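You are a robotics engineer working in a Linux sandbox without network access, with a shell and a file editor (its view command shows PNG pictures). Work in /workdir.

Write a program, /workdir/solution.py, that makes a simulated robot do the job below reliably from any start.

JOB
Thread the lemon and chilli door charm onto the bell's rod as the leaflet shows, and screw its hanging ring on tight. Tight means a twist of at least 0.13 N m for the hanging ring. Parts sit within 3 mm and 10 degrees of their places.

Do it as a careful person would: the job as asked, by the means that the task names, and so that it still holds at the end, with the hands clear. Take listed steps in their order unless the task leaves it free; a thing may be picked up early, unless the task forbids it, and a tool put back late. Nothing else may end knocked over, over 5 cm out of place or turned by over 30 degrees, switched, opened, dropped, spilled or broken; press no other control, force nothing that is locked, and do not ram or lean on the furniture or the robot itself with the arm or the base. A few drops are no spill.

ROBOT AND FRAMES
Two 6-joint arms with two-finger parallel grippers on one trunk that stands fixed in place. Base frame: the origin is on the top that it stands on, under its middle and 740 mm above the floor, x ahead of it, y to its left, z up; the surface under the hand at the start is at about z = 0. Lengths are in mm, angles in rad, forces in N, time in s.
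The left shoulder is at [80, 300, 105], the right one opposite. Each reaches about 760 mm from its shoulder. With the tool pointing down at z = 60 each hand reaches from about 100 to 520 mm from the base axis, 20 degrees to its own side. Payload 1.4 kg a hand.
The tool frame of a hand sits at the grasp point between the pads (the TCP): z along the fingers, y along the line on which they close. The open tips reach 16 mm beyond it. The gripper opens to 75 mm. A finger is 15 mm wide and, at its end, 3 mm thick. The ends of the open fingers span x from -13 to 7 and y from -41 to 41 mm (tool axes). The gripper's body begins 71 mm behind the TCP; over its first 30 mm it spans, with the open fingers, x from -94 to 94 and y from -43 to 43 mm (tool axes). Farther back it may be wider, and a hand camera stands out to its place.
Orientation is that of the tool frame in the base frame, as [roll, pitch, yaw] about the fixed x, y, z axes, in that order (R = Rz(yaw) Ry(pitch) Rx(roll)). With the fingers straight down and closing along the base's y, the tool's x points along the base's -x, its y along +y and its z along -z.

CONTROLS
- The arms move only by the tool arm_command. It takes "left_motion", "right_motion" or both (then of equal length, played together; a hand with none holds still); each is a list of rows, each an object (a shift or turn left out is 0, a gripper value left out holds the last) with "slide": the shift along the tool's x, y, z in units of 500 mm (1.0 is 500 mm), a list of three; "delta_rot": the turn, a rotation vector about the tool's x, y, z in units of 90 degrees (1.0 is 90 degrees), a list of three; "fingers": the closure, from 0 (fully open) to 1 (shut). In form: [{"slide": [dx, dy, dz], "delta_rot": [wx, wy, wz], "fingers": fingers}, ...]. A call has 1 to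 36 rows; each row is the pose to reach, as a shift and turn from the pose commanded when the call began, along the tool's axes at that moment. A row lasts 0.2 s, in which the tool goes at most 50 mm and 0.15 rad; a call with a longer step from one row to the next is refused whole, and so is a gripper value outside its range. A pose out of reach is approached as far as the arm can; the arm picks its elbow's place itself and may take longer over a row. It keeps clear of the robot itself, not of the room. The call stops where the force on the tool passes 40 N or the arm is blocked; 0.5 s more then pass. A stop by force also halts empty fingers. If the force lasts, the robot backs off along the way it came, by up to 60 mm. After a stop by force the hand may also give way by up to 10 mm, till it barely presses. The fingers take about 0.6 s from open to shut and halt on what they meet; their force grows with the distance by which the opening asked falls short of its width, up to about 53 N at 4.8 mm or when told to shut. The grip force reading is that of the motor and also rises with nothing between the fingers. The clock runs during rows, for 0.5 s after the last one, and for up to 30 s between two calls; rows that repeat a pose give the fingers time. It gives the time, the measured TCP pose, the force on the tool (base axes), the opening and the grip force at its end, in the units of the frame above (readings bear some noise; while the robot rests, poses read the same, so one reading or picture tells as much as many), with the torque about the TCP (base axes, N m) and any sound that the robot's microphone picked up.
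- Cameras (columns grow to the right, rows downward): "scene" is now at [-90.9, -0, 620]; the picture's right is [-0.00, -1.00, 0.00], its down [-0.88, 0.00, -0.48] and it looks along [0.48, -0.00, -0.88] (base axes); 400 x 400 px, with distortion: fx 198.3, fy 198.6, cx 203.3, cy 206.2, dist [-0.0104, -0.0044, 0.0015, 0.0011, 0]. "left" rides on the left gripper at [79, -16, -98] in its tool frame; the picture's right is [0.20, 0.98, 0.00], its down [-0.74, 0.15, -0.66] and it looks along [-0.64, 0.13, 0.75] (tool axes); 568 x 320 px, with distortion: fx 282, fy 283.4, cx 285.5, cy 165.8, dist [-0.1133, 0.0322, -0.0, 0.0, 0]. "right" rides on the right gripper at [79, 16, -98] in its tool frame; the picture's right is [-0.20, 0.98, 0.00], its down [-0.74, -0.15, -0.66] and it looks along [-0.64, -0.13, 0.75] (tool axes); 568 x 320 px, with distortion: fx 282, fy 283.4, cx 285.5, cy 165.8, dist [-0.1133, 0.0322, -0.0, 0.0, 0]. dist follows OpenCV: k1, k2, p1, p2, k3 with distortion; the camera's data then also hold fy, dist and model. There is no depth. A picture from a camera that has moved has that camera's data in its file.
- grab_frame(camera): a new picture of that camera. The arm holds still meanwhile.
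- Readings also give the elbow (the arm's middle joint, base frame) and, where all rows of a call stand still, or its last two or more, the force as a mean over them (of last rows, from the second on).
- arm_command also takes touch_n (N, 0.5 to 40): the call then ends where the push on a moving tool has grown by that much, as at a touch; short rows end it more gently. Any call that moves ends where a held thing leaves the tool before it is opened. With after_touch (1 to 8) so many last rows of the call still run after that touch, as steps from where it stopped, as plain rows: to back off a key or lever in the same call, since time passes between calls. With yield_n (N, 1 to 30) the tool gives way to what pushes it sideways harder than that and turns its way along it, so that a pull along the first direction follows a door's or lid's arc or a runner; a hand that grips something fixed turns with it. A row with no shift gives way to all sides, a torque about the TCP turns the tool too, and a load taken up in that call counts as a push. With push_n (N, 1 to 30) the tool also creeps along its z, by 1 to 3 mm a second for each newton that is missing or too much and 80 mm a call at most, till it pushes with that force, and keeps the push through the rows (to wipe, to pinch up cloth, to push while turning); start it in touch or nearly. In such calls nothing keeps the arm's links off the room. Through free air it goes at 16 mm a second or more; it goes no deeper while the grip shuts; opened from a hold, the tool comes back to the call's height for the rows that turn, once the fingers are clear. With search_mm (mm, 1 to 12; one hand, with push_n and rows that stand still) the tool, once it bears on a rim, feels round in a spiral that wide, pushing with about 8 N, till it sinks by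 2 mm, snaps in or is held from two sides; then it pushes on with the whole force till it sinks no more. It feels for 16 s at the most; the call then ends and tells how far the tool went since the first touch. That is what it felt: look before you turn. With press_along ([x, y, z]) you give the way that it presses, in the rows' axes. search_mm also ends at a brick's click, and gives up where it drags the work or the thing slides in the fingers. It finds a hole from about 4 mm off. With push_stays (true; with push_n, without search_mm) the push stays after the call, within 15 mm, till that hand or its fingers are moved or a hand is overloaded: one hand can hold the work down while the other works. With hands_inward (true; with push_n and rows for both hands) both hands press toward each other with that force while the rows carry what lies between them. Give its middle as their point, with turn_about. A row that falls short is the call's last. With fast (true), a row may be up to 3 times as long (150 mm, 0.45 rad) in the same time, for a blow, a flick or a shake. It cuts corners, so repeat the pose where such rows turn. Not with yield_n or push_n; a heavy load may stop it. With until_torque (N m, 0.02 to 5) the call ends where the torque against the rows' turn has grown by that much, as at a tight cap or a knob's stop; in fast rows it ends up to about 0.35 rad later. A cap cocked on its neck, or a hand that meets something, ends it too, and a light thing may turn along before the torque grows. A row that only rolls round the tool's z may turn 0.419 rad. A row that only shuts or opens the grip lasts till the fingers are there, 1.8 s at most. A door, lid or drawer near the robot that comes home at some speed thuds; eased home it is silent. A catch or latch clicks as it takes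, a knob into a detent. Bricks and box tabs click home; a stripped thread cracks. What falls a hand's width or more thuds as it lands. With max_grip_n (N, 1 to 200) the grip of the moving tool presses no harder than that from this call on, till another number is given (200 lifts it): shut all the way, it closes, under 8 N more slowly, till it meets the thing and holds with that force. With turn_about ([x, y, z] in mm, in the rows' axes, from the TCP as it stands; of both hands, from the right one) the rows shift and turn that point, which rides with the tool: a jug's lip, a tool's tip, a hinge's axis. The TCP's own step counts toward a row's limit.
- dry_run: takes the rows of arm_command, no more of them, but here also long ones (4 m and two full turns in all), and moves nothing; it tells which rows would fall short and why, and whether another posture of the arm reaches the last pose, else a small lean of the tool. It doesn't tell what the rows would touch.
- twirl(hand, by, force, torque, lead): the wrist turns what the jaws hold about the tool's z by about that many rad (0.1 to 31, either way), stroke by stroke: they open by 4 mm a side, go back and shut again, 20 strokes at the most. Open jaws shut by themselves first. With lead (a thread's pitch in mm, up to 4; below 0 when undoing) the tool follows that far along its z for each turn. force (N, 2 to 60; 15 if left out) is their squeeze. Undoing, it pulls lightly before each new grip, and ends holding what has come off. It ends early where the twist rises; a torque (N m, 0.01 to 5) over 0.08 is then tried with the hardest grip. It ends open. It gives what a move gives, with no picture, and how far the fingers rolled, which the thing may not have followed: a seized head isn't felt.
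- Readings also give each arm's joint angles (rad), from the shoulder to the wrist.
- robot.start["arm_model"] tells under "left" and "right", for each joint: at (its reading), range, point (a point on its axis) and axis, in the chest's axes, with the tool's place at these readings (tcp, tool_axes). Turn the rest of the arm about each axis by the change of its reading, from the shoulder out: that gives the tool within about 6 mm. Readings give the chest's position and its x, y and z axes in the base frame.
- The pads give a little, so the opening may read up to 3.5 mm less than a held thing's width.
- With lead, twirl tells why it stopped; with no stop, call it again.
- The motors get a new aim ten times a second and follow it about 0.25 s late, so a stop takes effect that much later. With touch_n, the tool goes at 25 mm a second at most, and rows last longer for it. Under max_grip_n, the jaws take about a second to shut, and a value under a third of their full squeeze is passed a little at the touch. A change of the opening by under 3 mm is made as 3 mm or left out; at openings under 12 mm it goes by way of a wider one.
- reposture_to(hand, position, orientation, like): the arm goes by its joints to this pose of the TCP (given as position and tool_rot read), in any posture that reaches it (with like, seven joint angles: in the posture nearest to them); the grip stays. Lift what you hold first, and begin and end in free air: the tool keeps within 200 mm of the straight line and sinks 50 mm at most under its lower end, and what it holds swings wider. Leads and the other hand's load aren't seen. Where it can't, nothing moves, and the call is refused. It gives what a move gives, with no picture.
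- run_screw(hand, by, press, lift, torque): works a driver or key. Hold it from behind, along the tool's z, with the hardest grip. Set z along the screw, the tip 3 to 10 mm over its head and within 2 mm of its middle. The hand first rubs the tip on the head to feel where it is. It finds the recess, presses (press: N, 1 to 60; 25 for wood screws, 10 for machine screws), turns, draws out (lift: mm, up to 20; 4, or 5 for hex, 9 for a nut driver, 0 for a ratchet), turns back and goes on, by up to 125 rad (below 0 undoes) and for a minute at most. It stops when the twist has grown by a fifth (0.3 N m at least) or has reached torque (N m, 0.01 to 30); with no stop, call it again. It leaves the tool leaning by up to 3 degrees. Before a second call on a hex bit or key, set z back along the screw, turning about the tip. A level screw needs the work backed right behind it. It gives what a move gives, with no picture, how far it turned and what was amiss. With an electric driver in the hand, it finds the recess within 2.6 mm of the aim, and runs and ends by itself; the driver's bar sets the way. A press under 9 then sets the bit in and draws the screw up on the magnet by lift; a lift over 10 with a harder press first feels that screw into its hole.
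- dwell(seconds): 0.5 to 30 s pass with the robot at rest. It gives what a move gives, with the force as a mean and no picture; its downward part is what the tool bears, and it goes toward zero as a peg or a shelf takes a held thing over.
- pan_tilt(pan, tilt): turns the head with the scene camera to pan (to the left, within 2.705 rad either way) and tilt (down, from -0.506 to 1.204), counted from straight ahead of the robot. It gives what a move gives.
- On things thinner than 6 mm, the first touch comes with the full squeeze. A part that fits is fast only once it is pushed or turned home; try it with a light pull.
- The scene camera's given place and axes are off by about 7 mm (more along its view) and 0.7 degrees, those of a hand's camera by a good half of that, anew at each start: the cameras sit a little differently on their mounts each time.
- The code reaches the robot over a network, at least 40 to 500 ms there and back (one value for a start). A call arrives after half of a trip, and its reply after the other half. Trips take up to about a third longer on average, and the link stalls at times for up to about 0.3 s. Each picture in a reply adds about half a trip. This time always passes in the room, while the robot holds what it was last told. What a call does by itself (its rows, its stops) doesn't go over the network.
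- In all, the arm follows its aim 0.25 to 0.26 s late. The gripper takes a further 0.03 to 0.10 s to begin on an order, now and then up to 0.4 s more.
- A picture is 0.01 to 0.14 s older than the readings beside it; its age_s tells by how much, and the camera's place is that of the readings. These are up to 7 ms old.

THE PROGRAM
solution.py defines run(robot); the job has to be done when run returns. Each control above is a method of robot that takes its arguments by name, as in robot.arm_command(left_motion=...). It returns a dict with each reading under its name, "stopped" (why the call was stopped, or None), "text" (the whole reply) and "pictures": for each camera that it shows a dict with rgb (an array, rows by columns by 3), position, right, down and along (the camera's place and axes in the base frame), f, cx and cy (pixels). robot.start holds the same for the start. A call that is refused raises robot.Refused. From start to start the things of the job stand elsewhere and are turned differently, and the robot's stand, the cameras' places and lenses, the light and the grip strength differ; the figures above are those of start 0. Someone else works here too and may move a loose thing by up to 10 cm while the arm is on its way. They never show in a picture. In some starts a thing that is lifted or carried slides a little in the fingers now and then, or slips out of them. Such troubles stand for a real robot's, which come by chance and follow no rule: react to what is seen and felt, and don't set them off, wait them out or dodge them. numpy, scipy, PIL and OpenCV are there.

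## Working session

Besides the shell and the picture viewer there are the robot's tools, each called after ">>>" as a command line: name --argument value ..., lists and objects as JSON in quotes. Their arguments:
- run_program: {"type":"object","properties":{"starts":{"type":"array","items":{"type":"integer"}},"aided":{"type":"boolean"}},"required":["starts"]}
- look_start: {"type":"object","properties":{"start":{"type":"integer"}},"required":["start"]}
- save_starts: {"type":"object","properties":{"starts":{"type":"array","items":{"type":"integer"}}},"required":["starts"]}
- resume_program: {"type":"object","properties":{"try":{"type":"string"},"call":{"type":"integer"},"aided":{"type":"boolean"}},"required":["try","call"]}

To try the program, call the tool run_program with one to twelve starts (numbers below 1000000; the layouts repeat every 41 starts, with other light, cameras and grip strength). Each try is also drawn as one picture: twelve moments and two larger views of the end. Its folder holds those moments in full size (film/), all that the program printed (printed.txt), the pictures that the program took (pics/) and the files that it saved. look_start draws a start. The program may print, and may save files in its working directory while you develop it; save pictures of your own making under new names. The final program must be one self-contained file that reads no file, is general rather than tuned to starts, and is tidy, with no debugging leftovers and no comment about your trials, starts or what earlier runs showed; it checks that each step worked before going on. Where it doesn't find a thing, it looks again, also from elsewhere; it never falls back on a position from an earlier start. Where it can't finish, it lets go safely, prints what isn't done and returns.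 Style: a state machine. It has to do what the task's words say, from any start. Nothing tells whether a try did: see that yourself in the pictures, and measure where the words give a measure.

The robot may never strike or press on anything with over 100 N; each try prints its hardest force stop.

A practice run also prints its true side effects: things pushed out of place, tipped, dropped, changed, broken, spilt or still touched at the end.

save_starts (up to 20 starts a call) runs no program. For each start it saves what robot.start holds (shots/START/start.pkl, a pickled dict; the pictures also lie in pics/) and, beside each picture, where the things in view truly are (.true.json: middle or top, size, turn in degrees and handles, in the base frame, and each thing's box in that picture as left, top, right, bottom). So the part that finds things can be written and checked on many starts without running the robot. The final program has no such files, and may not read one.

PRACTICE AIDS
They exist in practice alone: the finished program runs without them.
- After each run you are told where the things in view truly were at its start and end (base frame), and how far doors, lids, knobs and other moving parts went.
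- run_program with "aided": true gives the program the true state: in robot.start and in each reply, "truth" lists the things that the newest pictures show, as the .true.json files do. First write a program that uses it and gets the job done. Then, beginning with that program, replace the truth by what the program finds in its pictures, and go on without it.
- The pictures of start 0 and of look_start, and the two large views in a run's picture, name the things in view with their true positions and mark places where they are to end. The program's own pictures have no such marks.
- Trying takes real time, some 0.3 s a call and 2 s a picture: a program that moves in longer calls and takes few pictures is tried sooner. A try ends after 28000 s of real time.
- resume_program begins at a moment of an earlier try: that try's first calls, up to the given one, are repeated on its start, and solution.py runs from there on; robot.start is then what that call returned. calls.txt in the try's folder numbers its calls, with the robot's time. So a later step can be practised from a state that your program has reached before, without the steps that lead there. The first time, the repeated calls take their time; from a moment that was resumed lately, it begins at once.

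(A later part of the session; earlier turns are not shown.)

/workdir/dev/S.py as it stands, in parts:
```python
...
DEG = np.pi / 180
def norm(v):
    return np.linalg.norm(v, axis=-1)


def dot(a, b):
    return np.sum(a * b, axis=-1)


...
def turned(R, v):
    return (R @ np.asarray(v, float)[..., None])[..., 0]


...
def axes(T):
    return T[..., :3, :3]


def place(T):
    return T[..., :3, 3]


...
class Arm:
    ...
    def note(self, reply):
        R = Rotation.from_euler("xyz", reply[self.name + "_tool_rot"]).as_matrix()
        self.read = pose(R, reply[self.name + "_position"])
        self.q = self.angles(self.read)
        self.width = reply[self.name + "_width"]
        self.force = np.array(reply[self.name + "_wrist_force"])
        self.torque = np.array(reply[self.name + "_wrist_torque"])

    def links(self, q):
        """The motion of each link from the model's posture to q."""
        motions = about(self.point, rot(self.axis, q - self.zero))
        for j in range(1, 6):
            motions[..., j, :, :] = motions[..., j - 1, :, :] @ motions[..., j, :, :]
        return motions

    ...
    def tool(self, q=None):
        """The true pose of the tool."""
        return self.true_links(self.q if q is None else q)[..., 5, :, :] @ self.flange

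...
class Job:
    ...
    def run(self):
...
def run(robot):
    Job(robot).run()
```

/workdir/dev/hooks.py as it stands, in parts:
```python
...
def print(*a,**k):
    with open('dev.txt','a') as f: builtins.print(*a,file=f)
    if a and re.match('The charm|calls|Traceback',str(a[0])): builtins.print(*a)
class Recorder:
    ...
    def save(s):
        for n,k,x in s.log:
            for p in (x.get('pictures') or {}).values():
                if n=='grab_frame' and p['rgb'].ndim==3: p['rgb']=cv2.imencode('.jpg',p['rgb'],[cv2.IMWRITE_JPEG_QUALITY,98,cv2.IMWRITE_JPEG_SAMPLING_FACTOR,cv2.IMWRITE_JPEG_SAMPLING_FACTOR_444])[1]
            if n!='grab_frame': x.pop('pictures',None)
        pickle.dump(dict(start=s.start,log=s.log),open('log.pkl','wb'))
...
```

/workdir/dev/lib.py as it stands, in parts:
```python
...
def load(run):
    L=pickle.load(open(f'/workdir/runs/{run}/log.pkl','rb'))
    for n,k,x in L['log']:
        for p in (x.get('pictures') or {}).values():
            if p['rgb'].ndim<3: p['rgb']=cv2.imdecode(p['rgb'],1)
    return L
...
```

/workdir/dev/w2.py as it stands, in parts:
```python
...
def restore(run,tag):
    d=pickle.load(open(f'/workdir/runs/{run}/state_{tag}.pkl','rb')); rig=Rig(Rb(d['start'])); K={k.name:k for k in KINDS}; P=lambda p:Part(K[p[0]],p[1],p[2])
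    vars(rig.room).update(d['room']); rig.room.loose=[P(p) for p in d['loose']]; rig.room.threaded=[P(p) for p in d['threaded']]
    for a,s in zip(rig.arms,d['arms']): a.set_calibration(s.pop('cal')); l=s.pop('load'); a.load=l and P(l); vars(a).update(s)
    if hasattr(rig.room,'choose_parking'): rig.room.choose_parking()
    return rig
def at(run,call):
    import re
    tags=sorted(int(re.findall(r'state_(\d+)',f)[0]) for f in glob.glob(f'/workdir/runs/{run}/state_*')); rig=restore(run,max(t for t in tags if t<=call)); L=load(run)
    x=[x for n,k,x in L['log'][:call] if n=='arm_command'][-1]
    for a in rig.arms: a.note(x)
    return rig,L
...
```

```bash
cd /workdir/dev; cat > t22.py <<'E'
from w2 import *
import os,re
from multiprocessing import Pool
def one(run):
    try:
        tags=sorted(int(re.findall(r'state_(\d+)',f)[0]) for f in glob.glob(f'/workdir/runs/{run}/state_*')); rig=restore(run,tags[0]); L=pickle.load(open(f'/workdir/runs/{run}/log.pkl','rb'))
    except Exception as e: return []
    out=[]
    for i,(n,k,x) in enumerate(L['log'],1):
        if n!='arm_command': continue
        a=rig.arms['right_motion' in k]; a.note(x)
        l=a.links(a.q); P=turned(axes(l),a.point)+place(l); A=turned(axes(l),a.axis)
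        tq=dot(A,a.torque+np.cross(place(a.read)-P,a.force)/1000)
        out.append([int(run[:3]),int(run.split('start')[1]),a.side,i,*a.q,*a.offset,*tq])
    return out
runs=sorted(os.path.basename(p) for r in('036','038','041','042') for p in glob.glob(f'/workdir/runs/{r}_start*'))
with Pool(4) as p: D=np.array(sum(p.map(one,runs),[]))
np.save('t22.npy',D)
E
timeout 550 python t22.py; python - <<'E'
import numpy as np, cv2
D=np.load('/workdir/dev/t22.npy'); q=D[:,4:10]; o=D[:,10:16]; t=D[:,16:22]
ims=[]
for j,s,lo,hi,lim in((3,1,1.3,1.65,1.54),(5,1,1.8,2.2,2.06),(5,-1,1.8,2.2,2.06)):
  row=[]
  for x in (s*q[:,j],s*(q+o)[:,j]):
    im=np.full((300,600,3),255,np.uint8)
    for v in np.arange(lo,hi,.05): u=int((v-lo)/(hi-lo)*600); cv2.line(im,(u,0),(u,300),(220,220,220)); cv2.putText(im,f'{v:.2f}',(u,295),0,.35,(0,0,0))
    for v in(-.5,0,.5): cv2.line(im,(0,int(150-v*130)),(600,int(150-v*130)),(220,220,220))
    for a,b,k in zip(x,t[:,j],D[:,1]):
        if a>lo: cv2.circle(im,(int((a-lo)/(hi-lo)*600),int(150-b*130)),1,(0,0,255) if k==324 else (120,60,0),-1)
    row.append(im)
  ims.append(np.hstack(row))
cv2.imwrite('/workdir/dev/t22.png',np.vstack(ims))
u=np.unique(np.round(o[:,[3,5]]*57.3,1),axis=0); print(np.sort(u[:,0])); print(np.sort(u[:,1]))
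E
```

```text
[-5.6 -5.5 -5.  -4.8 -4.7 -4.3 -4.  -3.9 -3.6 -3.6 -3.3 -3.3 -3.  -2.9
 -2.9 -2.9 -2.9 -2.9 -2.7 -2.6 -2.5 -2.1 -2.  -1.8 -1.8 -1.7 -1.6 -1.5
 -1.5 -1.5 -1.5 -1.5 -1.4 -1.3 -1.3 -1.3 -1.1 -1.1 -0.9 -0.8 -0.7 -0.5
 -0.3 -0.2 -0.2 -0.2 -0.1  0.   0.1  0.1  0.2  0.2  0.4  0.4  0.5  0.8
  0.9  0.9  0.9  1.   1.   1.1  1.1  1.1  1.2  1.2  1.3  1.3  1.4  1.5
  1.5  1.6  1.7  1.8  1.8  1.9  2.   2.1  2.2  2.2  2.4  2.6  2.6  2.6
  2.8  2.8  3.   3.1  3.4  3.9  4.5  4.8  5.1  5.8]
[-5.  -4.6 -4.6 -4.4 -4.  -3.7 -3.5 -3.4 -3.  -2.9 -2.7 -2.6 -2.6 -2.5
 -2.4 -2.3 -2.1 -2.1 -2.  -2.  -1.9 -1.8 -1.7 -1.5 -1.5 -1.3 -1.1 -1.
 -0.9 -0.8 -0.8 -0.7 -0.6 -0.6 -0.5 -0.4 -0.4 -0.3 -0.2 -0.1 -0.1  0.
  0.   0.   0.1  0.1  0.2  0.3  0.3  0.3  0.4  0.4  0.5  0.5  0.5  0.6
  0.6  0.6  0.6  0.7  0.7  0.7  0.7  0.7  0.8  0.8  1.1  1.1  1.1  1.2
  1.3  1.4  1.5  1.6  1.6  1.7  1.7  1.9  2.   2.   2.   2.1  2.2  2.3
  2.8  2.9  3.   3.1  4.4  4.8  5.3  5.4  5.5  5.8]
```

View /workdir/dev/t22.png

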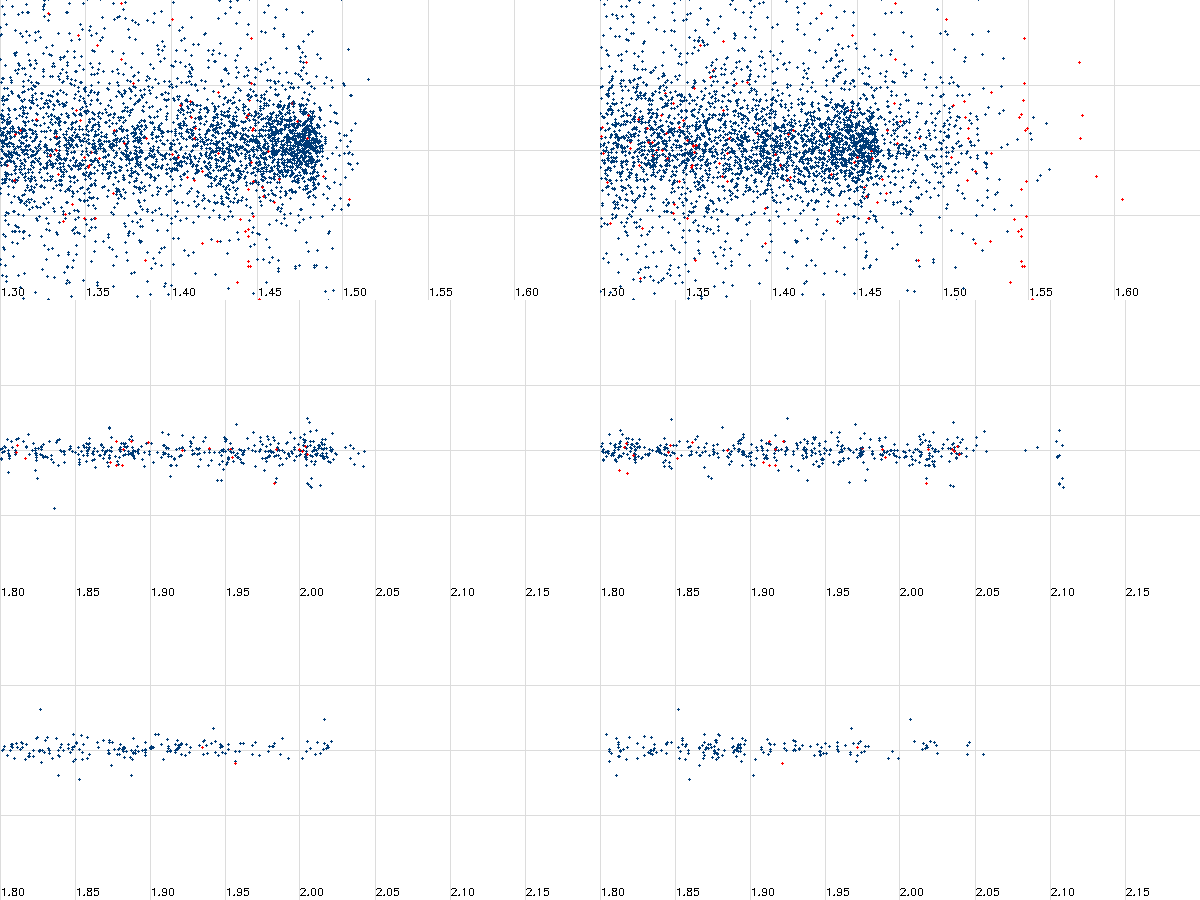

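```bash
cd /workdir && awk '/#395 /{p=1} /#5[2-9][0-9] /{p=0} p' runs/042_start324/dev.txt | cut -c1-200 | head -24; cd dev; cat > t23.py <<'E'
from w2 import *
import os,re
from multiprocessing import Pool
def one(run):
    try: L=pickle.load(open(f'/workdir/runs/{run}/log.pkl','rb')); Ls=open(f'/workdir/runs/{run}/dev.txt').read()
    except Exception as e: return []
    out=[]
    for a,b,k in re.findall(r'#(\d+) line_up \[.*depth.*\n(?:   HEARD.*\n)* *\d+ #(\d+) thread \[.*\n.*?check \S* ?\S* ?\S* ?(\w*)',Ls):
        a,b=int(a),int(b); arm='right' if 'right_motion' in L['log'][a][1] else 'left'
        x0=[x for n,kk,x in L['log'][:a] if n=='arm_command'][-1]; x1=L['log'][b-2][2]; xm=L['log'][a][2]
        d=np.array(x1[arm+'_position'])-x0[arm+'_position']; dm=np.array(xm[arm+'_position'])-x0[arm+'_position']
        out.append((round(float(norm(d[:2])),1),round(float(norm(dm[:2])),1),run,a,b-a,k,d.round(0).tolist()))
    return out
runs=sorted(os.path.basename(p) for r in('038','041','042') for p in glob.glob(f'/workdir/runs/{r}_start*'))
with Pool(4) as p: D=sorted(sum(p.map(one,runs),[]))
print(len(D),np.percentile([d[0] for d in D],[50,90,99])); [print(d) for d in D[-10:]]
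print([d for d in D if d[4]>6])
E
python t23.py
```

```text
 1003 #395 find [10s cpu 2] red c [141. -84.   8.] err [1.9 1.  0.7] tilt 174/180 yaw -1 0.91 right az152 t0 r-18 w17+6
 1025 #403 pick [21s cpu 0] w 17.9 red c [135. -95.  67.] err [2.9 2.4 2.6] tilt 174/179 yaw -1
 1043 #409 lay_down [18s cpu 0] 
 1056 #415 find [13s cpu 3] red c [142. -73.   8.] err [-0.3  1.   0.5] tilt 176/180 yaw -1 0.90 right az30 t-0 r-20 w17+6
 1079 #424 pick [23s cpu 0] w 18.2 red c [142. -77.  65.] err [0.  0.2 0.4] tilt 177/179 yaw 0
 1093 #429 lay_down [14s cpu 0] 
 1108 #435 find [15s cpu 6] red c [146. -80.   9.] err [-0.1 -0.6  1.3] tilt 133/135 yaw 0 0.91 right az30 t-2 r-25 w17+10
 1131 #443 pick [24s cpu 0] w 13.8 red c [146. -82.  69.] err [ 0.1 -1.7  0.8] tilt 133/118 yaw -5
 1146 #448 lay_down [15s cpu 0] 
 1160 #454 find [14s cpu 5] red c [144. -76.  10.] err [-0.4  0.7  2.1] tilt 67/68 yaw 2 0.91 right az32 t9 r-31 w17+10
 1184 #463 pick [24s cpu 0] w 18.2 red c [144. -80.  67.] err [ 1.  -0.8  1.1] tilt 67/69 yaw 0
 1199 #468 lay_down [15s cpu 0] 
 1213 #473 find [14s cpu 2] red c [145. -78.   8.] err [ 0.1 -0.5  0.5] tilt 0/0 yaw 2 0.89 left az-93 t30 r-0 w17+16
 1246 #483 pick [33s cpu 1] w 16.1 red c [148. -53.  67.] err [ 1.8 -2.   1.9] tilt 0/1 yaw 2
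   sight 0.83 0.92 [101.  79.] [50. 33.] miss [21.   0.4  8.1] lean [-1.8 -0.6] tip [289.4 -10.5 206. ]
   sight 0.82 0.86 [97. 85.] [13. 33.] miss [2.  1.2 7.3] lean [-1.  -0.8] tip [289.  -10.8 206.1]
   sight 0.87 0.87 [107.  88.] [22. 33.] miss [-0.6 -0.1  8. ] lean [-0.3  0. ] tip [289.8 -10.8 206.1]
 1270 #496 line_up [24s cpu 1] az-86 t31 r-3 depth 48
 1278 #500 thread [8s cpu 0] 
 1289 #503 check [12s cpu 1] red c [287.  -6. 175.] err [ 3.1  0.9 -0.1] tilt 0/0 yaw 2 0.86 z 175.0 yaw -174.8 rod [286.0, -10.0, 114.0] y-89.0 t0
 1317 #513 find [27s cpu 8] green [ 163. -212.    8.] err [-1.6  0.2  0.5] tilt 0/0 yaw 2 0.86 right az105 t15 r-0 w17+16
280 [0.9 1.8 3.5]
(2.4, 0.9, '042_start326', 239, 4, 'green', [0.0, -2.0, -61.0])
(2.5, 0.1, '042_start326', 64, 5, 'coal', [1.0, -2.0, -156.0])
(2.6, 0.3, '038_start258', 95, 6, 'lemon', [0.0, -3.0, -134.0])
(2.6, 0.6, '042_start327', 93, 5, 'lemon', [-0.0, -3.0, -135.0])
(3.0, 0.9, '042_start325', 137, 5, 'lemon', [2.0, -2.0, -135.0])
(3.2, 1.1, '041_start278', 214, 5, 'lemon', [2.0, -3.0, -135.0])
(3.4, 1.6, '042_start324', 159, 4, 'red', [1.0, 3.0, -76.0])
(3.9, 0.9, '041_start273', 96, 5, 'lemon', [2.0, -3.0, -140.0])
(4.9, 0.8, '038_start251', 92, 5, 'lemon', [3.0, -4.0, -134.0])
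(24.7, 11.7, '042_start324', 263, 12, 'F', [-16.0, -19.0, -46.0])
[(24.7, 11.7, '042_start324', 263, 12, 'F', [-16.0, -19.0, -46.0])]
```

```bash
cd /workdir && cat src/50_room.py
```

```text
# ------------------------------------------------------------------------------ free space

SAFE_HEIGHT = 55.0                   # with the travel margin, this clears all that lies about
TRAVEL_MARGIN = 12.0
ARM_MARGIN = 12.0                    # the robot refuses to bring its arms nearer to each other
TABLE_SPOTS = np.stack(grid(np.arange(-100, 680, 40.0), np.arange(-680, 681, 40.0), [0.0]), axis=1)


def arm_balls(arm, q, width=None, carried=None, as_read=False):
    """Balls (n, m, 4) that fill an arm and its hand in the postures q (n, 6).

    Opening and load are the present ones, unless a width and carried balls are given.
    """
    links = arm.links(q) if as_read else arm.true_links(q)
    if width is None and arm.load is not None:
        carried = moved_balls(arm.grasp, arm.load.kind.balls)
    hand = hand_balls(arm.side, arm.width if width is None else width)
    if carried is not None:
        hand = np.vstack([hand, carried])
    p = arm.point
    limbs = [(1, balls_along(0.7 * p[1] + 0.3 * p[2], p[2], 44, 5)),
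             (2, balls_along(p[2], p[3], 40, 7)), (3, balls_along(p[3], p[4], 43, 3)),
             (4, balls_along(p[4], arm.wrist, 37, 2)[1:])]
    return np.concatenate([moved_balls(links[:, j], balls) for j, balls in limbs]
                          + [moved_balls(links[:, 5] @ arm.flange, hand)], axis=1)


def corner_gap(a, b):
    """Distance from a square corner, given the distances beyond its two faces."""
    return np.hypot(np.maximum(a, 0), np.maximum(b, 0)) + np.minimum(np.maximum(a, b), 0)


def slab_gap(T, half, top, points, rounding=0.0):
    """Distance of points from a slab that lies on the table."""
    x, y, z = np.moveaxis(mapped(inverse(T), points), -1, 0)
    aside = corner_gap(np.abs(x) - half[0] + rounding, np.abs(y) - half[1] + rounding)
    return corner_gap(aside - rounding, z - top)


def ball_gap(balls, others):
    """The least gap between each set of balls (n, m, 4) and the other balls (k, 4)."""
    gaps = np.full(len(balls), 999.0)
    for i, own in enumerate(balls):
        low, high = own[:, :3].min(axis=0) - 110, own[:, :3].max(axis=0) + 110
        near = others[np.all((others[:, :3] > low) & (others[:, :3] < high), axis=1)]
        if len(near):
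            gaps[i] = np.min(cdist(own[:, :3], near[:, :3]) - own[:, 3:] - near[:, 3])
    return gaps


def sight_gap(eyes, point, balls):
    """How far the lines of sight from the eyes to a point keep from the balls."""
    offsets = balls[:, :3] - point
    along = np.maximum(unit(eyes - point) @ offsets.T, 0)
    return np.min(np.sqrt(np.abs(dot(offsets, offsets) - along ** 2)) - balls[:, 3], axis=-1)


class Room:
    """Where the things stand, and how far a posture keeps from them."""

    def __init__(self, arms):
        self.arms = arms
        self.block = self.rod = self.board = self.tray = self.leaflet = None
        self.loose = []               # parts that lie about
        self.threaded = []            # parts on the rod, from the bottom up
        self.seen = np.zeros(len(TABLE_SPOTS), bool)
        self.caution = 0.0            # more room round the robot itself, after it refused a move

    def other(self, arm):
        return self.arms[arm is self.arms[0]]

    def forget(self, part):
        """Drop a part from the list; the table round it has to be looked at anew."""
        self.loose = [other for other in self.loose if other is not part]
        self.seen &= norm(TABLE_SPOTS - place(part.pose)) > 160

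    def on_table(self, points, margin=0):
        offset = mapped(inverse(self.block), points) - TABLE_MIDDLE
        return np.all(np.abs(offset[..., :2]) < TABLE_HALF - margin, axis=-1)

    def wall_gap(self, points):
        """Distance from the walls that may stand behind the table and at its ends."""
        x, y, _ = np.moveaxis(mapped(inverse(self.block), points) - TABLE_MIDDLE, -1, 0)
        return np.minimum(TABLE_HALF[0] - np.abs(x), TABLE_HALF[1] - y)

    def leaflet_gap(self, points):
        x, y, z = np.moveaxis(mapped(inverse(self.leaflet), points), -1, 0)
        face = z * np.sin(LEAFLET_LEAN) - (y - LEAFLET_FOOT) * np.cos(LEAFLET_LEAN)
        return np.maximum.reduce([face, np.abs(x) - LEAFLET_SIZE[0] / 2, z - 265])

    def floor(self, point):
        """The height of what lies under a point."""
        tops = [(self.block, BLOCK_HALF, BLOCK_TOP), (self.board, BOARD_HALF, BOARD_TOP),
                (self.tray, TRAY_HALF, TRAY_FLOOR)]
        return max([0.0] + [top for T, half, top in tops
                            if T is not None and slab_gap(T, half, 999, point) < 0])

    def depth_of(self, part):
        """How deep a part seems to reach into what it lies on."""
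        return max(self.floor(ball[:3]) + ball[3] - ball[2] for ball in part.balls())

    def gap(self, balls, floor=0.0, skip=()):
        """The least gap between each set of balls and the things, but for those to skip."""
        points = balls[..., :3]
        x, y, z = np.moveaxis(points, -1, 0)
        gaps = [z - floor, self.wall_gap(points) - 20, x + 200, np.hypot(x + 15, y) - 50,
                self.leaflet_gap(points) - 6, slab_gap(self.block, BLOCK_HALF, BLOCK_TOP, points)]
        others = [moved_balls(self.block, BELL_BALLS)]
        for arm in self.arms:
            gaps += [slab_gap(arm.foot, FOOT_HALF, FOOT_TOP, points),
                     slab_gap(arm.foot, [COLUMN_RADIUS] * 2, COLUMN_TOP, points, 30)]
        if self.board is not None:
            gaps.append(slab_gap(self.board, BOARD_HALF, BOARD_TOP, points))
            others.append(moved_balls(self.board, PEG_BALLS))
        if self.tray is not None:
            hollow = np.minimum(-slab_gap(self.tray, TRAY_HALF - 7, 999, points), z - TRAY_FLOOR)
            gaps.append(np.maximum(slab_gap(self.tray, TRAY_HALF, TRAY_RIM, points, 10), hollow))
        if "rod" not in skip:
            others.append(moved_balls(self.rod, ROD_BALLS))
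        others += [part.balls() for part in self.loose + self.threaded if part not in skip]
        solid = (np.minimum.reduce(gaps) - balls[..., 3]).min(axis=-1)
        return np.minimum(solid, ball_gap(balls, np.vstack(others)))

    def robot_gap(self, arm, balls, other_q):
        """How far an arm keeps from itself and from the other one in any of its postures.

        The robot refuses moves by its readings, so the balls are to be those as read.
        """
        other = self.other(arm)
        own, others = (balls_along(*each.point[:2], 59, 2) for each in (arm, other))
        others = np.vstack([others, *arm_balls(other, np.atleast_2d(other_q), as_read=True)])
        upper_arm = norm(balls[:, 15:, None, :3] - balls[:, None, :4, :3]) - balls[:, 15:, 3:] - 40
        foot = slab_gap(arm.foot, FOOT_HALF, COLUMN_TOP, balls[:, 12:, :3]) - balls[:, 12:, 3] - 5
        gaps = [ball_gap(balls[:, 12:], own), upper_arm.min(axis=(1, 2)), foot.min(axis=1),
                ball_gap(balls, others) - ARM_MARGIN]
        return np.minimum.reduce(gaps) - self.caution

    def clearance(self, arm, q, other_q=None):
        """How far the arm keeps from everything when it travels through the postures q."""
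        other_q = self.other(arm).q if other_q is None else other_q
        gap = np.minimum(self.gap(arm_balls(arm, q), SAFE_HEIGHT),
                         self.robot_gap(arm, arm_balls(arm, q, as_read=True), other_q))
        return np.where(arm.leeway(q) > 0.015, gap, -999)

    def spare(self, arm, q, width, skip, carried=None, slack=0.0):
        """The room to spare in close work, beyond a margin that grows away from the fingertips.

        Slack narrows the margin; at 1 the fingertips may brush things, and from 1.3 on it only
        lets the hand nearer to the robot itself.  The other arm is taken to be parked.
        """
        balls, read = arm_balls(arm, q, width, carried), arm_balls(arm, q, width, as_read=True)
        tips = mapped(arm.tool(q), 12 * Z)[:, None]
        margin = np.clip(0.06 * (norm(balls[..., :3] - tips) - width / 2), 0.4, 10)
        brush = min(slack, 1.3)
        balls[..., 3] += margin - brush * (0.4 * margin + 2)
        return np.minimum(self.gap(balls, -brush, skip),
                          self.robot_gap(arm, read, self.other(arm).parked) - 9 + 6 * slack)

    def choose_parking(self):
        """Give each arm a posture out to its side, clear of the walls."""
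        for arm in self.arms:
            outward = np.arange(50, 121, 10) * DEG * arm.side
            spots = place(arm.foot) + turned(rot(Z, outward), [250, 0, 170])
            q = arm.solve(pose(tool_axes(outward, 25 * DEG), spots))
            arm.parked = q[np.argmax(np.minimum(self.gap(arm_balls(arm, q)[:, 4:]), 40))]

    def move_block(self, T):
        """Note that the block stands at T, with all that is on it."""
        motion = T @ inverse(self.block)
        self.block, self.rod = T, motion @ self.rod
        for part in self.threaded:
            part.pose = motion @ part.pose

    def on_rod(self, height, yaw):
        """Poses on the rod; the yaw counts from the block's x axis."""
        return pose(axes(self.block) @ rot(Z, yaw), mapped(self.rod, np.multiply.outer(height, Z)))

    def yaw_of(self, T):
        return wrap(heading(T[:3, 0]) - heading(self.block[:3, 0]))

    def open_spots(self, part, radius, unseen=False):
        """Points on the table that were seen empty, with that much room round them."""
        spots = TABLE_SPOTS[(self.seen | unseen) & self.on_table(TABLE_SPOTS, 140)]
        balls = np.c_[spots + 3 * Z, np.full(len(spots), radius)][:, None]
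        return spots[self.gap(balls, -999, [part]) > 0]

    def route(self, arm, start, goal, rng):
        """Postures between which straight joint moves lead freely from start to goal."""
        nodes = np.vstack([start, goal])
        needs = np.minimum(self.clearance(arm, nodes) - 1.5, TRAVEL_MARGIN)

        def is_free(i, j):
            way = joint_line(arm, nodes[i], nodes[j], 12, 0.07)
            from_ends = (np.abs(way[:, None] - nodes[:2]) * JOINT_LEVER).sum(axis=-1)
            need = np.minimum(TRAVEL_MARGIN, (needs + 0.1 * from_ends).min(axis=1))
            return all(np.all(self.clearance(arm, way[k::4]) > need[k::4])
                       for k in range(min(4, len(way))))

        if is_free(0, 1):
            return nodes
        for count in (150, 500):
            nodes = np.vstack([nodes[:2], self.waypoints(arm, start, goal, count, rng)])
            cost = norm((nodes[:, None] - nodes) * JOINT_LEVER) + 40
            cost[0, 1] = cost[1, 0] = 0
            passed = set()
            for _ in range(2 * count):
                before = dijkstra(cost, indices=1, return_predecessors=True)[1]
                if before[0] < 0:
                    break
                path = [0]
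                while path[-1] != 1:
                    path.append(before[path[-1]])
                for i, j in zip(path, path[1:]):
                    if (i, j) not in passed and not is_free(i, j):
                        cost[i, j] = cost[j, i] = 0
                        break
                    passed.add((i, j))
                else:
                    return nodes[path]
        raise Setback(f"no free way for the {arm.name} arm")

    def waypoints(self, arm, start, goal, count, rng):
        ends = np.array([start, goal])
        share = rng.uniform(0, 1, (count, 1))
        a, b = place(arm.tool(ends))
        p = a + share * (b - a) + rng.normal(0, 70, (count, 3))
        p[:, 2] = rng.uniform(90, 330, count)
        azimuth = heading(p - arm.point[0]) + rng.uniform(-1.2, 1.2, count)
        q = np.vstack([arm.solve(pose(tool_axes(azimuth, rng.uniform(0, 1.4, count)), p)),
                       ends[rng.integers(2, size=count // 2)]
                       + rng.normal(0, 0.2, (count // 2, 6))])
        q = q[arm.leeway(q) > 0.03]
        return q[self.clearance(arm, q) > TRAVEL_MARGIN + 3]


JOINT_LEVER = np.array([400, 400, 300, 220, 180, 120])       # mm of travel for a rad, roughly


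def step_count(A, B, mm, rad):
    step = step_between(A, B)
    return int(max(norm(step[:3]) / mm, norm(step[3:]) / rad)) + 1


def straight_line(A, B, mm, rad):
    """Poses from A (left out) to B in steps no longer than given."""
    count = step_count(A, B, mm, rad)
    return nudged(A, np.arange(1, count + 1)[:, None] / count * step_between(A, B))


def joint_line(arm, a, b, mm, rad):
    """Postures from a (left out) to b, in steps of the tool no longer than about those given."""
    rough = arm.reading(np.linspace(a, b, 9))
    steps = step_between(rough[:-1], rough[1:])
    count = int(8 * max(norm(steps[:, :3]).max() / mm, norm(steps[:, 3:]).max() / rad)) + 1
    return np.linspace(a, b, count + 1)[1:]
```

```bash
cd /workdir/dev; cat > t24.py <<'E'
from w2 import *
run='042_start324'
rig,L=at(run,291); a=rig.arms[1]
for i in range(292,470):
    n,k,x=L['log'][i-1]
    if n=='arm_command' and 'right_motion' in k:
        a.note(x); C=[t for t in x.get('truth',[]) if t['name']=='resin chilli' and t['centre'][2]<100 and t['centre'][1]>-150]
        T=a.tool()
        if T[2,3]<45: print(i,len(k['right_motion']),'w',a.width,'tcp',place(T).round(),'lean',round(np.arcsin(T[2,1])/DEG),[(c['centre'],c['tilt']) for c in C])
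E
python t24.py; grep -h "find.*\(red c\|green\).*tilt [0-9]*/\(1[0-9][0-9]\|[3-9][0-9]\)" ../runs/03[3-9]_*/dev.txt ../runs/04[01]_*/dev.txt ../runs/03[0-9]_*/printed.txt | cut -c1-140
```

```text
295 21 w 33.3 tcp [219. -46.  43.] lean 20 [([225.0, -37.0, 27.0], 180)]
296 11 w 33.3 tcp [221. -44.  41.] lean 20 [([225.0, -37.0, 27.0], 180)]
297 1 w 17.9 tcp [219. -45.  40.] lean 20 [([223.0, -39.0, 27.0], 179)]
303 20 w 16.4 tcp [139. -84.  23.] lean -26 [([140.0, -83.0, 8.0], 159)]
304 1 w 33.3 tcp [140. -77.  26.] lean -27 [([141.0, -77.0, 7.0], 180)]
316 20 w 22.4 tcp [138. -72.  22.] lean -21 [([140.0, -78.0, 7.0], 180)]
317 11 w 22.4 tcp [138. -72.  22.] lean -21 [([140.0, -78.0, 7.0], 180)]
318 1 w 18.2 tcp [138. -72.  22.] lean -21 [([140.0, -79.0, 7.0], 180)]
331 20 w 16.1 tcp [141. -85.  26.] lean 27 [([147.0, -79.0, 8.0], 163)]
332 1 w 33.0 tcp [142. -85.  25.] lean 27 [([147.0, -74.0, 7.0], 180)]
344 20 w 33.0 tcp [143. -69.  22.] lean -11 [([147.0, -74.0, 7.0], 180)]
345 11 w 33.0 tcp [143. -70.  22.] lean -11 [([147.0, -74.0, 7.0], 180)]
346 1 w 16.1 tcp [144. -69.  20.] lean -11 [([147.0, -72.0, 9.0], 167)]
351 20 w 15.9 tcp [144. -85.  26.] lean 36 [([148.0, -75.0, 9.0], 146)]
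352 1 w 21.8 tcp [144. -85.  26.] lean 36 [([145.0, -66.0, 7.0], 180)]
362 18 w 32.8 tcp [140. -61.  23.] lean -13 [([145.0, -66.0, 7.0], 180)]
363 11 w 32.8 tcp [140. -61.  23.] lean -13 [([145.0, -66.0, 7.0], 180)]
364 1 w 16.1 tcp [141. -63.  21.] lean -13 [([145.0, -66.0, 9.0], 165)]
369 20 w 16.1 tcp [145. -87.  21.] lean 33 [([148.0, -81.0, 11.0], 148)]
370 1 w 22.9 tcp [143. -84.  23.] lean 34 [([143.0, -72.0, 7.0], 180)]
380 18 w 23.1 tcp [137. -68.  23.] lean -22 [([143.0, -72.0, 7.0], 180)]
381 11 w 22.9 tcp [137. -68.  23.] lean -22 [([143.0, -72.0, 7.0], 180)]
382 1 w 18.2 tcp [137. -68.  22.] lean -22 [([144.0, -73.0, 7.0], 180)]
388 20 w 16.1 tcp [145. -75.  23.] lean 24 [([142.0, -78.0, 8.0], 158)]
389 1 w 33.0 tcp [143. -78.  25.] lean 24 [([139.0, -85.0, 7.0], 180)]
399 19 w 22.1 tcp [141. -87.  23.] lean -19 [([141.0, -81.0, 7.0], 180)]
400 11 w 22.1 tcp [141. -87.  23.] lean -19 [([141.0, -81.0, 7.0], 180)]
401 1 w 17.9 tcp [141. -85.  22.] lean -19 [([141.0, -80.0, 7.0], 180)]
407 20 w 16.1 tcp [144. -85.  21.] lean 27 [([146.0, -80.0, 8.0], 154)]
408 1 w 33.0 tcp [142. -81.  24.] lean 28 [([142.0, -74.0, 7.0], 180)]
420 18 w 22.6 tcp [136. -69.  23.] lean -20 [([142.0, -74.0, 7.0], 180)]
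421 11 w 22.6 tcp [137. -69.  23.] lean -20 [([142.0, -74.0, 7.0], 180)]
422 1 w 18.2 tcp [137. -70.  22.] lean -20 [([142.0, -75.0, 7.0], 180)]
427 20 w 18.2 tcp [145. -85.  23.] lean 26 [([146.0, -79.0, 8.0], 134)]
428 1 w 33.0 tcp [144. -83.  25.] lean 27 [([146.0, -79.0, 8.0], 135)]
439 18 w 26.0 tcp [141. -73.  24.] lean -25 [([146.0, -80.0, 8.0], 135)]
440 11 w 26.0 tcp [141. -74.  24.] lean -25 [([146.0, -80.0, 8.0], 135)]
441 1 w 13.8 tcp [141. -76.  22.] lean -25 [([146.0, -79.0, 8.0], 117)]
446 20 w 13.8 tcp [144. -83.  25.] lean 20 [([145.0, -78.0, 12.0], 72)]
447 1 w 32.8 tcp [144. -83.  24.] lean 20 [([144.0, -77.0, 8.0], 68)]
459 19 w 28.6 tcp [137. -73.  26.] lean -31 [([144.0, -77.0, 8.0], 68)]
460 11 w 28.6 tcp [137. -73.  26.] lean -30 [([144.0, -77.0, 8.0], 68)]
461 1 w 18.2 tcp [138. -72.  25.] lean -30 [([144.0, -77.0, 8.0], 68)]
466 20 w 18.2 tcp [144. -79.  24.] lean 15 [([139.0, -77.0, 8.0], 23)]
467 1 w 33.0 tcp [144. -79.  23.] lean 15 [([146.0, -77.0, 7.0], 0)]
  820 #303 find [12s cpu 4] green [ 176. -248.   11.] err [-2.3  3.2  0.6] tilt 118/90 yaw 2 0.83 right az-83 t5 r-22 w17+16
  890 #331 find [12s cpu 3] green [ 160. -385.    9.] err [-1.8 -0.8  1.2] tilt 54/45 yaw 1 0.89 right az-137 t-3 r-18 w17+16
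  935 #348 find [9s cpu 2] green [ 215. -439.    9.] err [-3.  -1.1  0.8] tilt 64/68 yaw 1 0.85 right az-42 t-0 r28 w17+10
  894 #309 find [27s cpu 3] green [384.  23.   7.] err [-3.8 -2.1 -0.3] tilt 178/180 yaw -1 0.90 left az-72 t1 r11 w17+16
  963 #331 find [24s cpu 2] green [ 295. -331.    8.] err [-3.3 -4.2  0.9] tilt 178/180 yaw -1 0.87 right az32 t-2 r13 w17+16
 1010 #349 find [10s cpu 2] green [ 303. -326.    8.] err [-0.4 -3.3  0.6] tilt 174/180 yaw -1 0.90 right az29 t-1 r18 w17+6
 1062 #368 find [14s cpu 4] green [ 296. -320.    8.] err [-3.5 -4.  -0.2] tilt 142/135 yaw 1 0.91 right az32 t1 r22 w17+10
  819 #303 find [17s cpu 7] red c [334. -86.  12.] err [-1.9 -1.  -0.1] tilt 4/45 yaw 1 0.71 right az94 t-7 r3 w17+16
  522 #163 find [54s cpu 14] green [ 406. -245.    5.] err [-4.1 -1.6 -3.1] tilt 5/68 yaw -1 0.75 right az-57 t1 r5 w17+16
  588 #185 find [52s cpu 9] green [ 405. -244.    5.] err [-4.6 -0.5 -2.5] tilt 5/68 yaw 2 0.75 right az-55 t-1 r-5 w17+16
 1319 #420 find [39s cpu 13] green [ 406. -245.    6.] err [-3.6 -2.5 -2.2] tilt 8/68 yaw 5 0.76 right az-53 t11 r7 w17+16
 1904 #595 find [36s cpu 6] green [ 406. -243.    6.] err [-4.1 -0.2 -1.6] tilt 14/68 yaw 1 0.72 right az125 t-1 r13 w17+6
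 2003 #625 find [89s cpu 9] green [ 406. -244.    5.] err [-3.6 -0.5 -3. ] tilt 0/68 yaw -0 0.71 right az-57 t40 r-0 w17+16
 2090 #653 find [74s cpu 7] green [ 405. -244.    5.] err [-5.3 -1.  -2.6] tilt 5/68 yaw 3 0.76 right az-54 t-2 r5 w17+16
 2154 #675 find [54s cpu 7] green [ 407. -243.    3.] err [-3.3 -0.1 -4.5] tilt 4/68 yaw 1 0.70 right az-56 t0 r4 w17+10
 2192 #686 find [28s cpu 6] green [ 406. -243.    5.] err [-3.6 -0.2 -3.3] tilt 6/68 yaw 3 0.72 right az-54 t-3 r5 w17+16
 2366 #740 find [76s cpu 8] green [ 407. -244.    4.] err [-3.3 -1.4 -3.9] tilt 0/68 yaw -1 0.77 right az-58 t-0 r-0 w17+16
 2407 #753 find [31s cpu 5] green [ 407. -244.    5.] err [-3.  -0.9 -3. ] tilt 4/68 yaw 1 0.73 right az-56 t1 r4 w17+16
 2587 #807 find [40s cpu 10] green [ 406. -243.    4.] err [-4.  -0.3 -3.9] tilt 7/68 yaw 1 0.71 right az-56 t0 r7 w17+10
```

```bash
cd /workdir/dev; sed -i 's/if T\[2,3\]<45: print/if 16.5<a.width<19 or 16.5<globals().get("W",0)<19: print/' t24.py; echo "        W=a.width" >> t24.py; python t24.py
```

```text
297 1 w 17.9 tcp [219. -45.  40.] lean 20 [([223.0, -39.0, 27.0], 179)]
298 12 w 17.9 tcp [228. -77. 103.] lean 20 [([226.0, -66.0, 93.0], 153)]
300 24 w 17.9 tcp [ 182. -122.  154.] lean -12 []
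301 24 w 17.9 tcp [ 134. -109.   86.] lean -24 [([132.0, -108.0, 71.0], 137)]
303 20 w 16.4 tcp [139. -84.  23.] lean -26 [([140.0, -83.0, 8.0], 159)]
318 1 w 18.2 tcp [138. -72.  22.] lean -21 [([140.0, -79.0, 7.0], 180)]
319 10 w 18.2 tcp [144. -55.  82.] lean -21 [([146.0, -62.0, 67.0], 180)]
321 25 w 18.2 tcp [183. -66. 126.] lean 4 []
322 25 w 16.1 tcp [144. -50.  85.] lean 24 [([141.0, -57.0, 66.0], 164)]
382 1 w 18.2 tcp [137. -68.  22.] lean -22 [([144.0, -73.0, 7.0], 180)]
383 9 w 18.2 tcp [138. -68.  80.] lean -22 [([144.0, -73.0, 65.0], 180)]
385 18 w 18.2 tcp [159. -54. 117.] lean 11 []
386 17 w 18.2 tcp [155. -58.  85.] lean 23 [([151.0, -61.0, 69.0], 135)]
388 20 w 16.1 tcp [145. -75.  23.] lean 24 [([142.0, -78.0, 8.0], 158)]
401 1 w 17.9 tcp [141. -85.  22.] lean -19 [([141.0, -80.0, 7.0], 180)]
402 10 w 17.9 tcp [ 134. -101.   79.] lean -18 [([132.0, -97.0, 64.0], 179)]
404 19 w 17.9 tcp [198. -63. 180.] lean 10 []
405 18 w 17.9 tcp [ 155. -106.   85.] lean 26 [([155.0, -100.0, 72.0], 136)]
407 20 w 16.1 tcp [144. -85.  21.] lean 27 [([146.0, -80.0, 8.0], 154)]
422 1 w 18.2 tcp [137. -70.  22.] lean -20 [([142.0, -75.0, 7.0], 180)]
423 9 w 18.2 tcp [136. -72.  80.] lean -20 [([142.0, -77.0, 65.0], 179)]
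425 20 w 18.2 tcp [ 155. -105.   86.] lean 25 [([154.0, -99.0, 72.0], 135)]
427 20 w 18.2 tcp [145. -85.  23.] lean 26 [([146.0, -79.0, 8.0], 134)]
428 1 w 33.0 tcp [144. -83.  25.] lean 27 [([146.0, -79.0, 8.0], 135)]
461 1 w 18.2 tcp [138. -72.  25.] lean -30 [([144.0, -77.0, 8.0], 68)]
462 9 w 18.2 tcp [138. -74.  82.] lean -31 [([143.0, -79.0, 66.0], 69)]
464 26 w 18.2 tcp [156. -89.  86.] lean 15 [([151.0, -87.0, 71.0], 23)]
466 20 w 18.2 tcp [144. -79.  24.] lean 15 [([139.0, -77.0, 8.0], 23)]
467 1 w 33.0 tcp [144. -79.  23.] lean 15 [([146.0, -77.0, 7.0], 0)]
```

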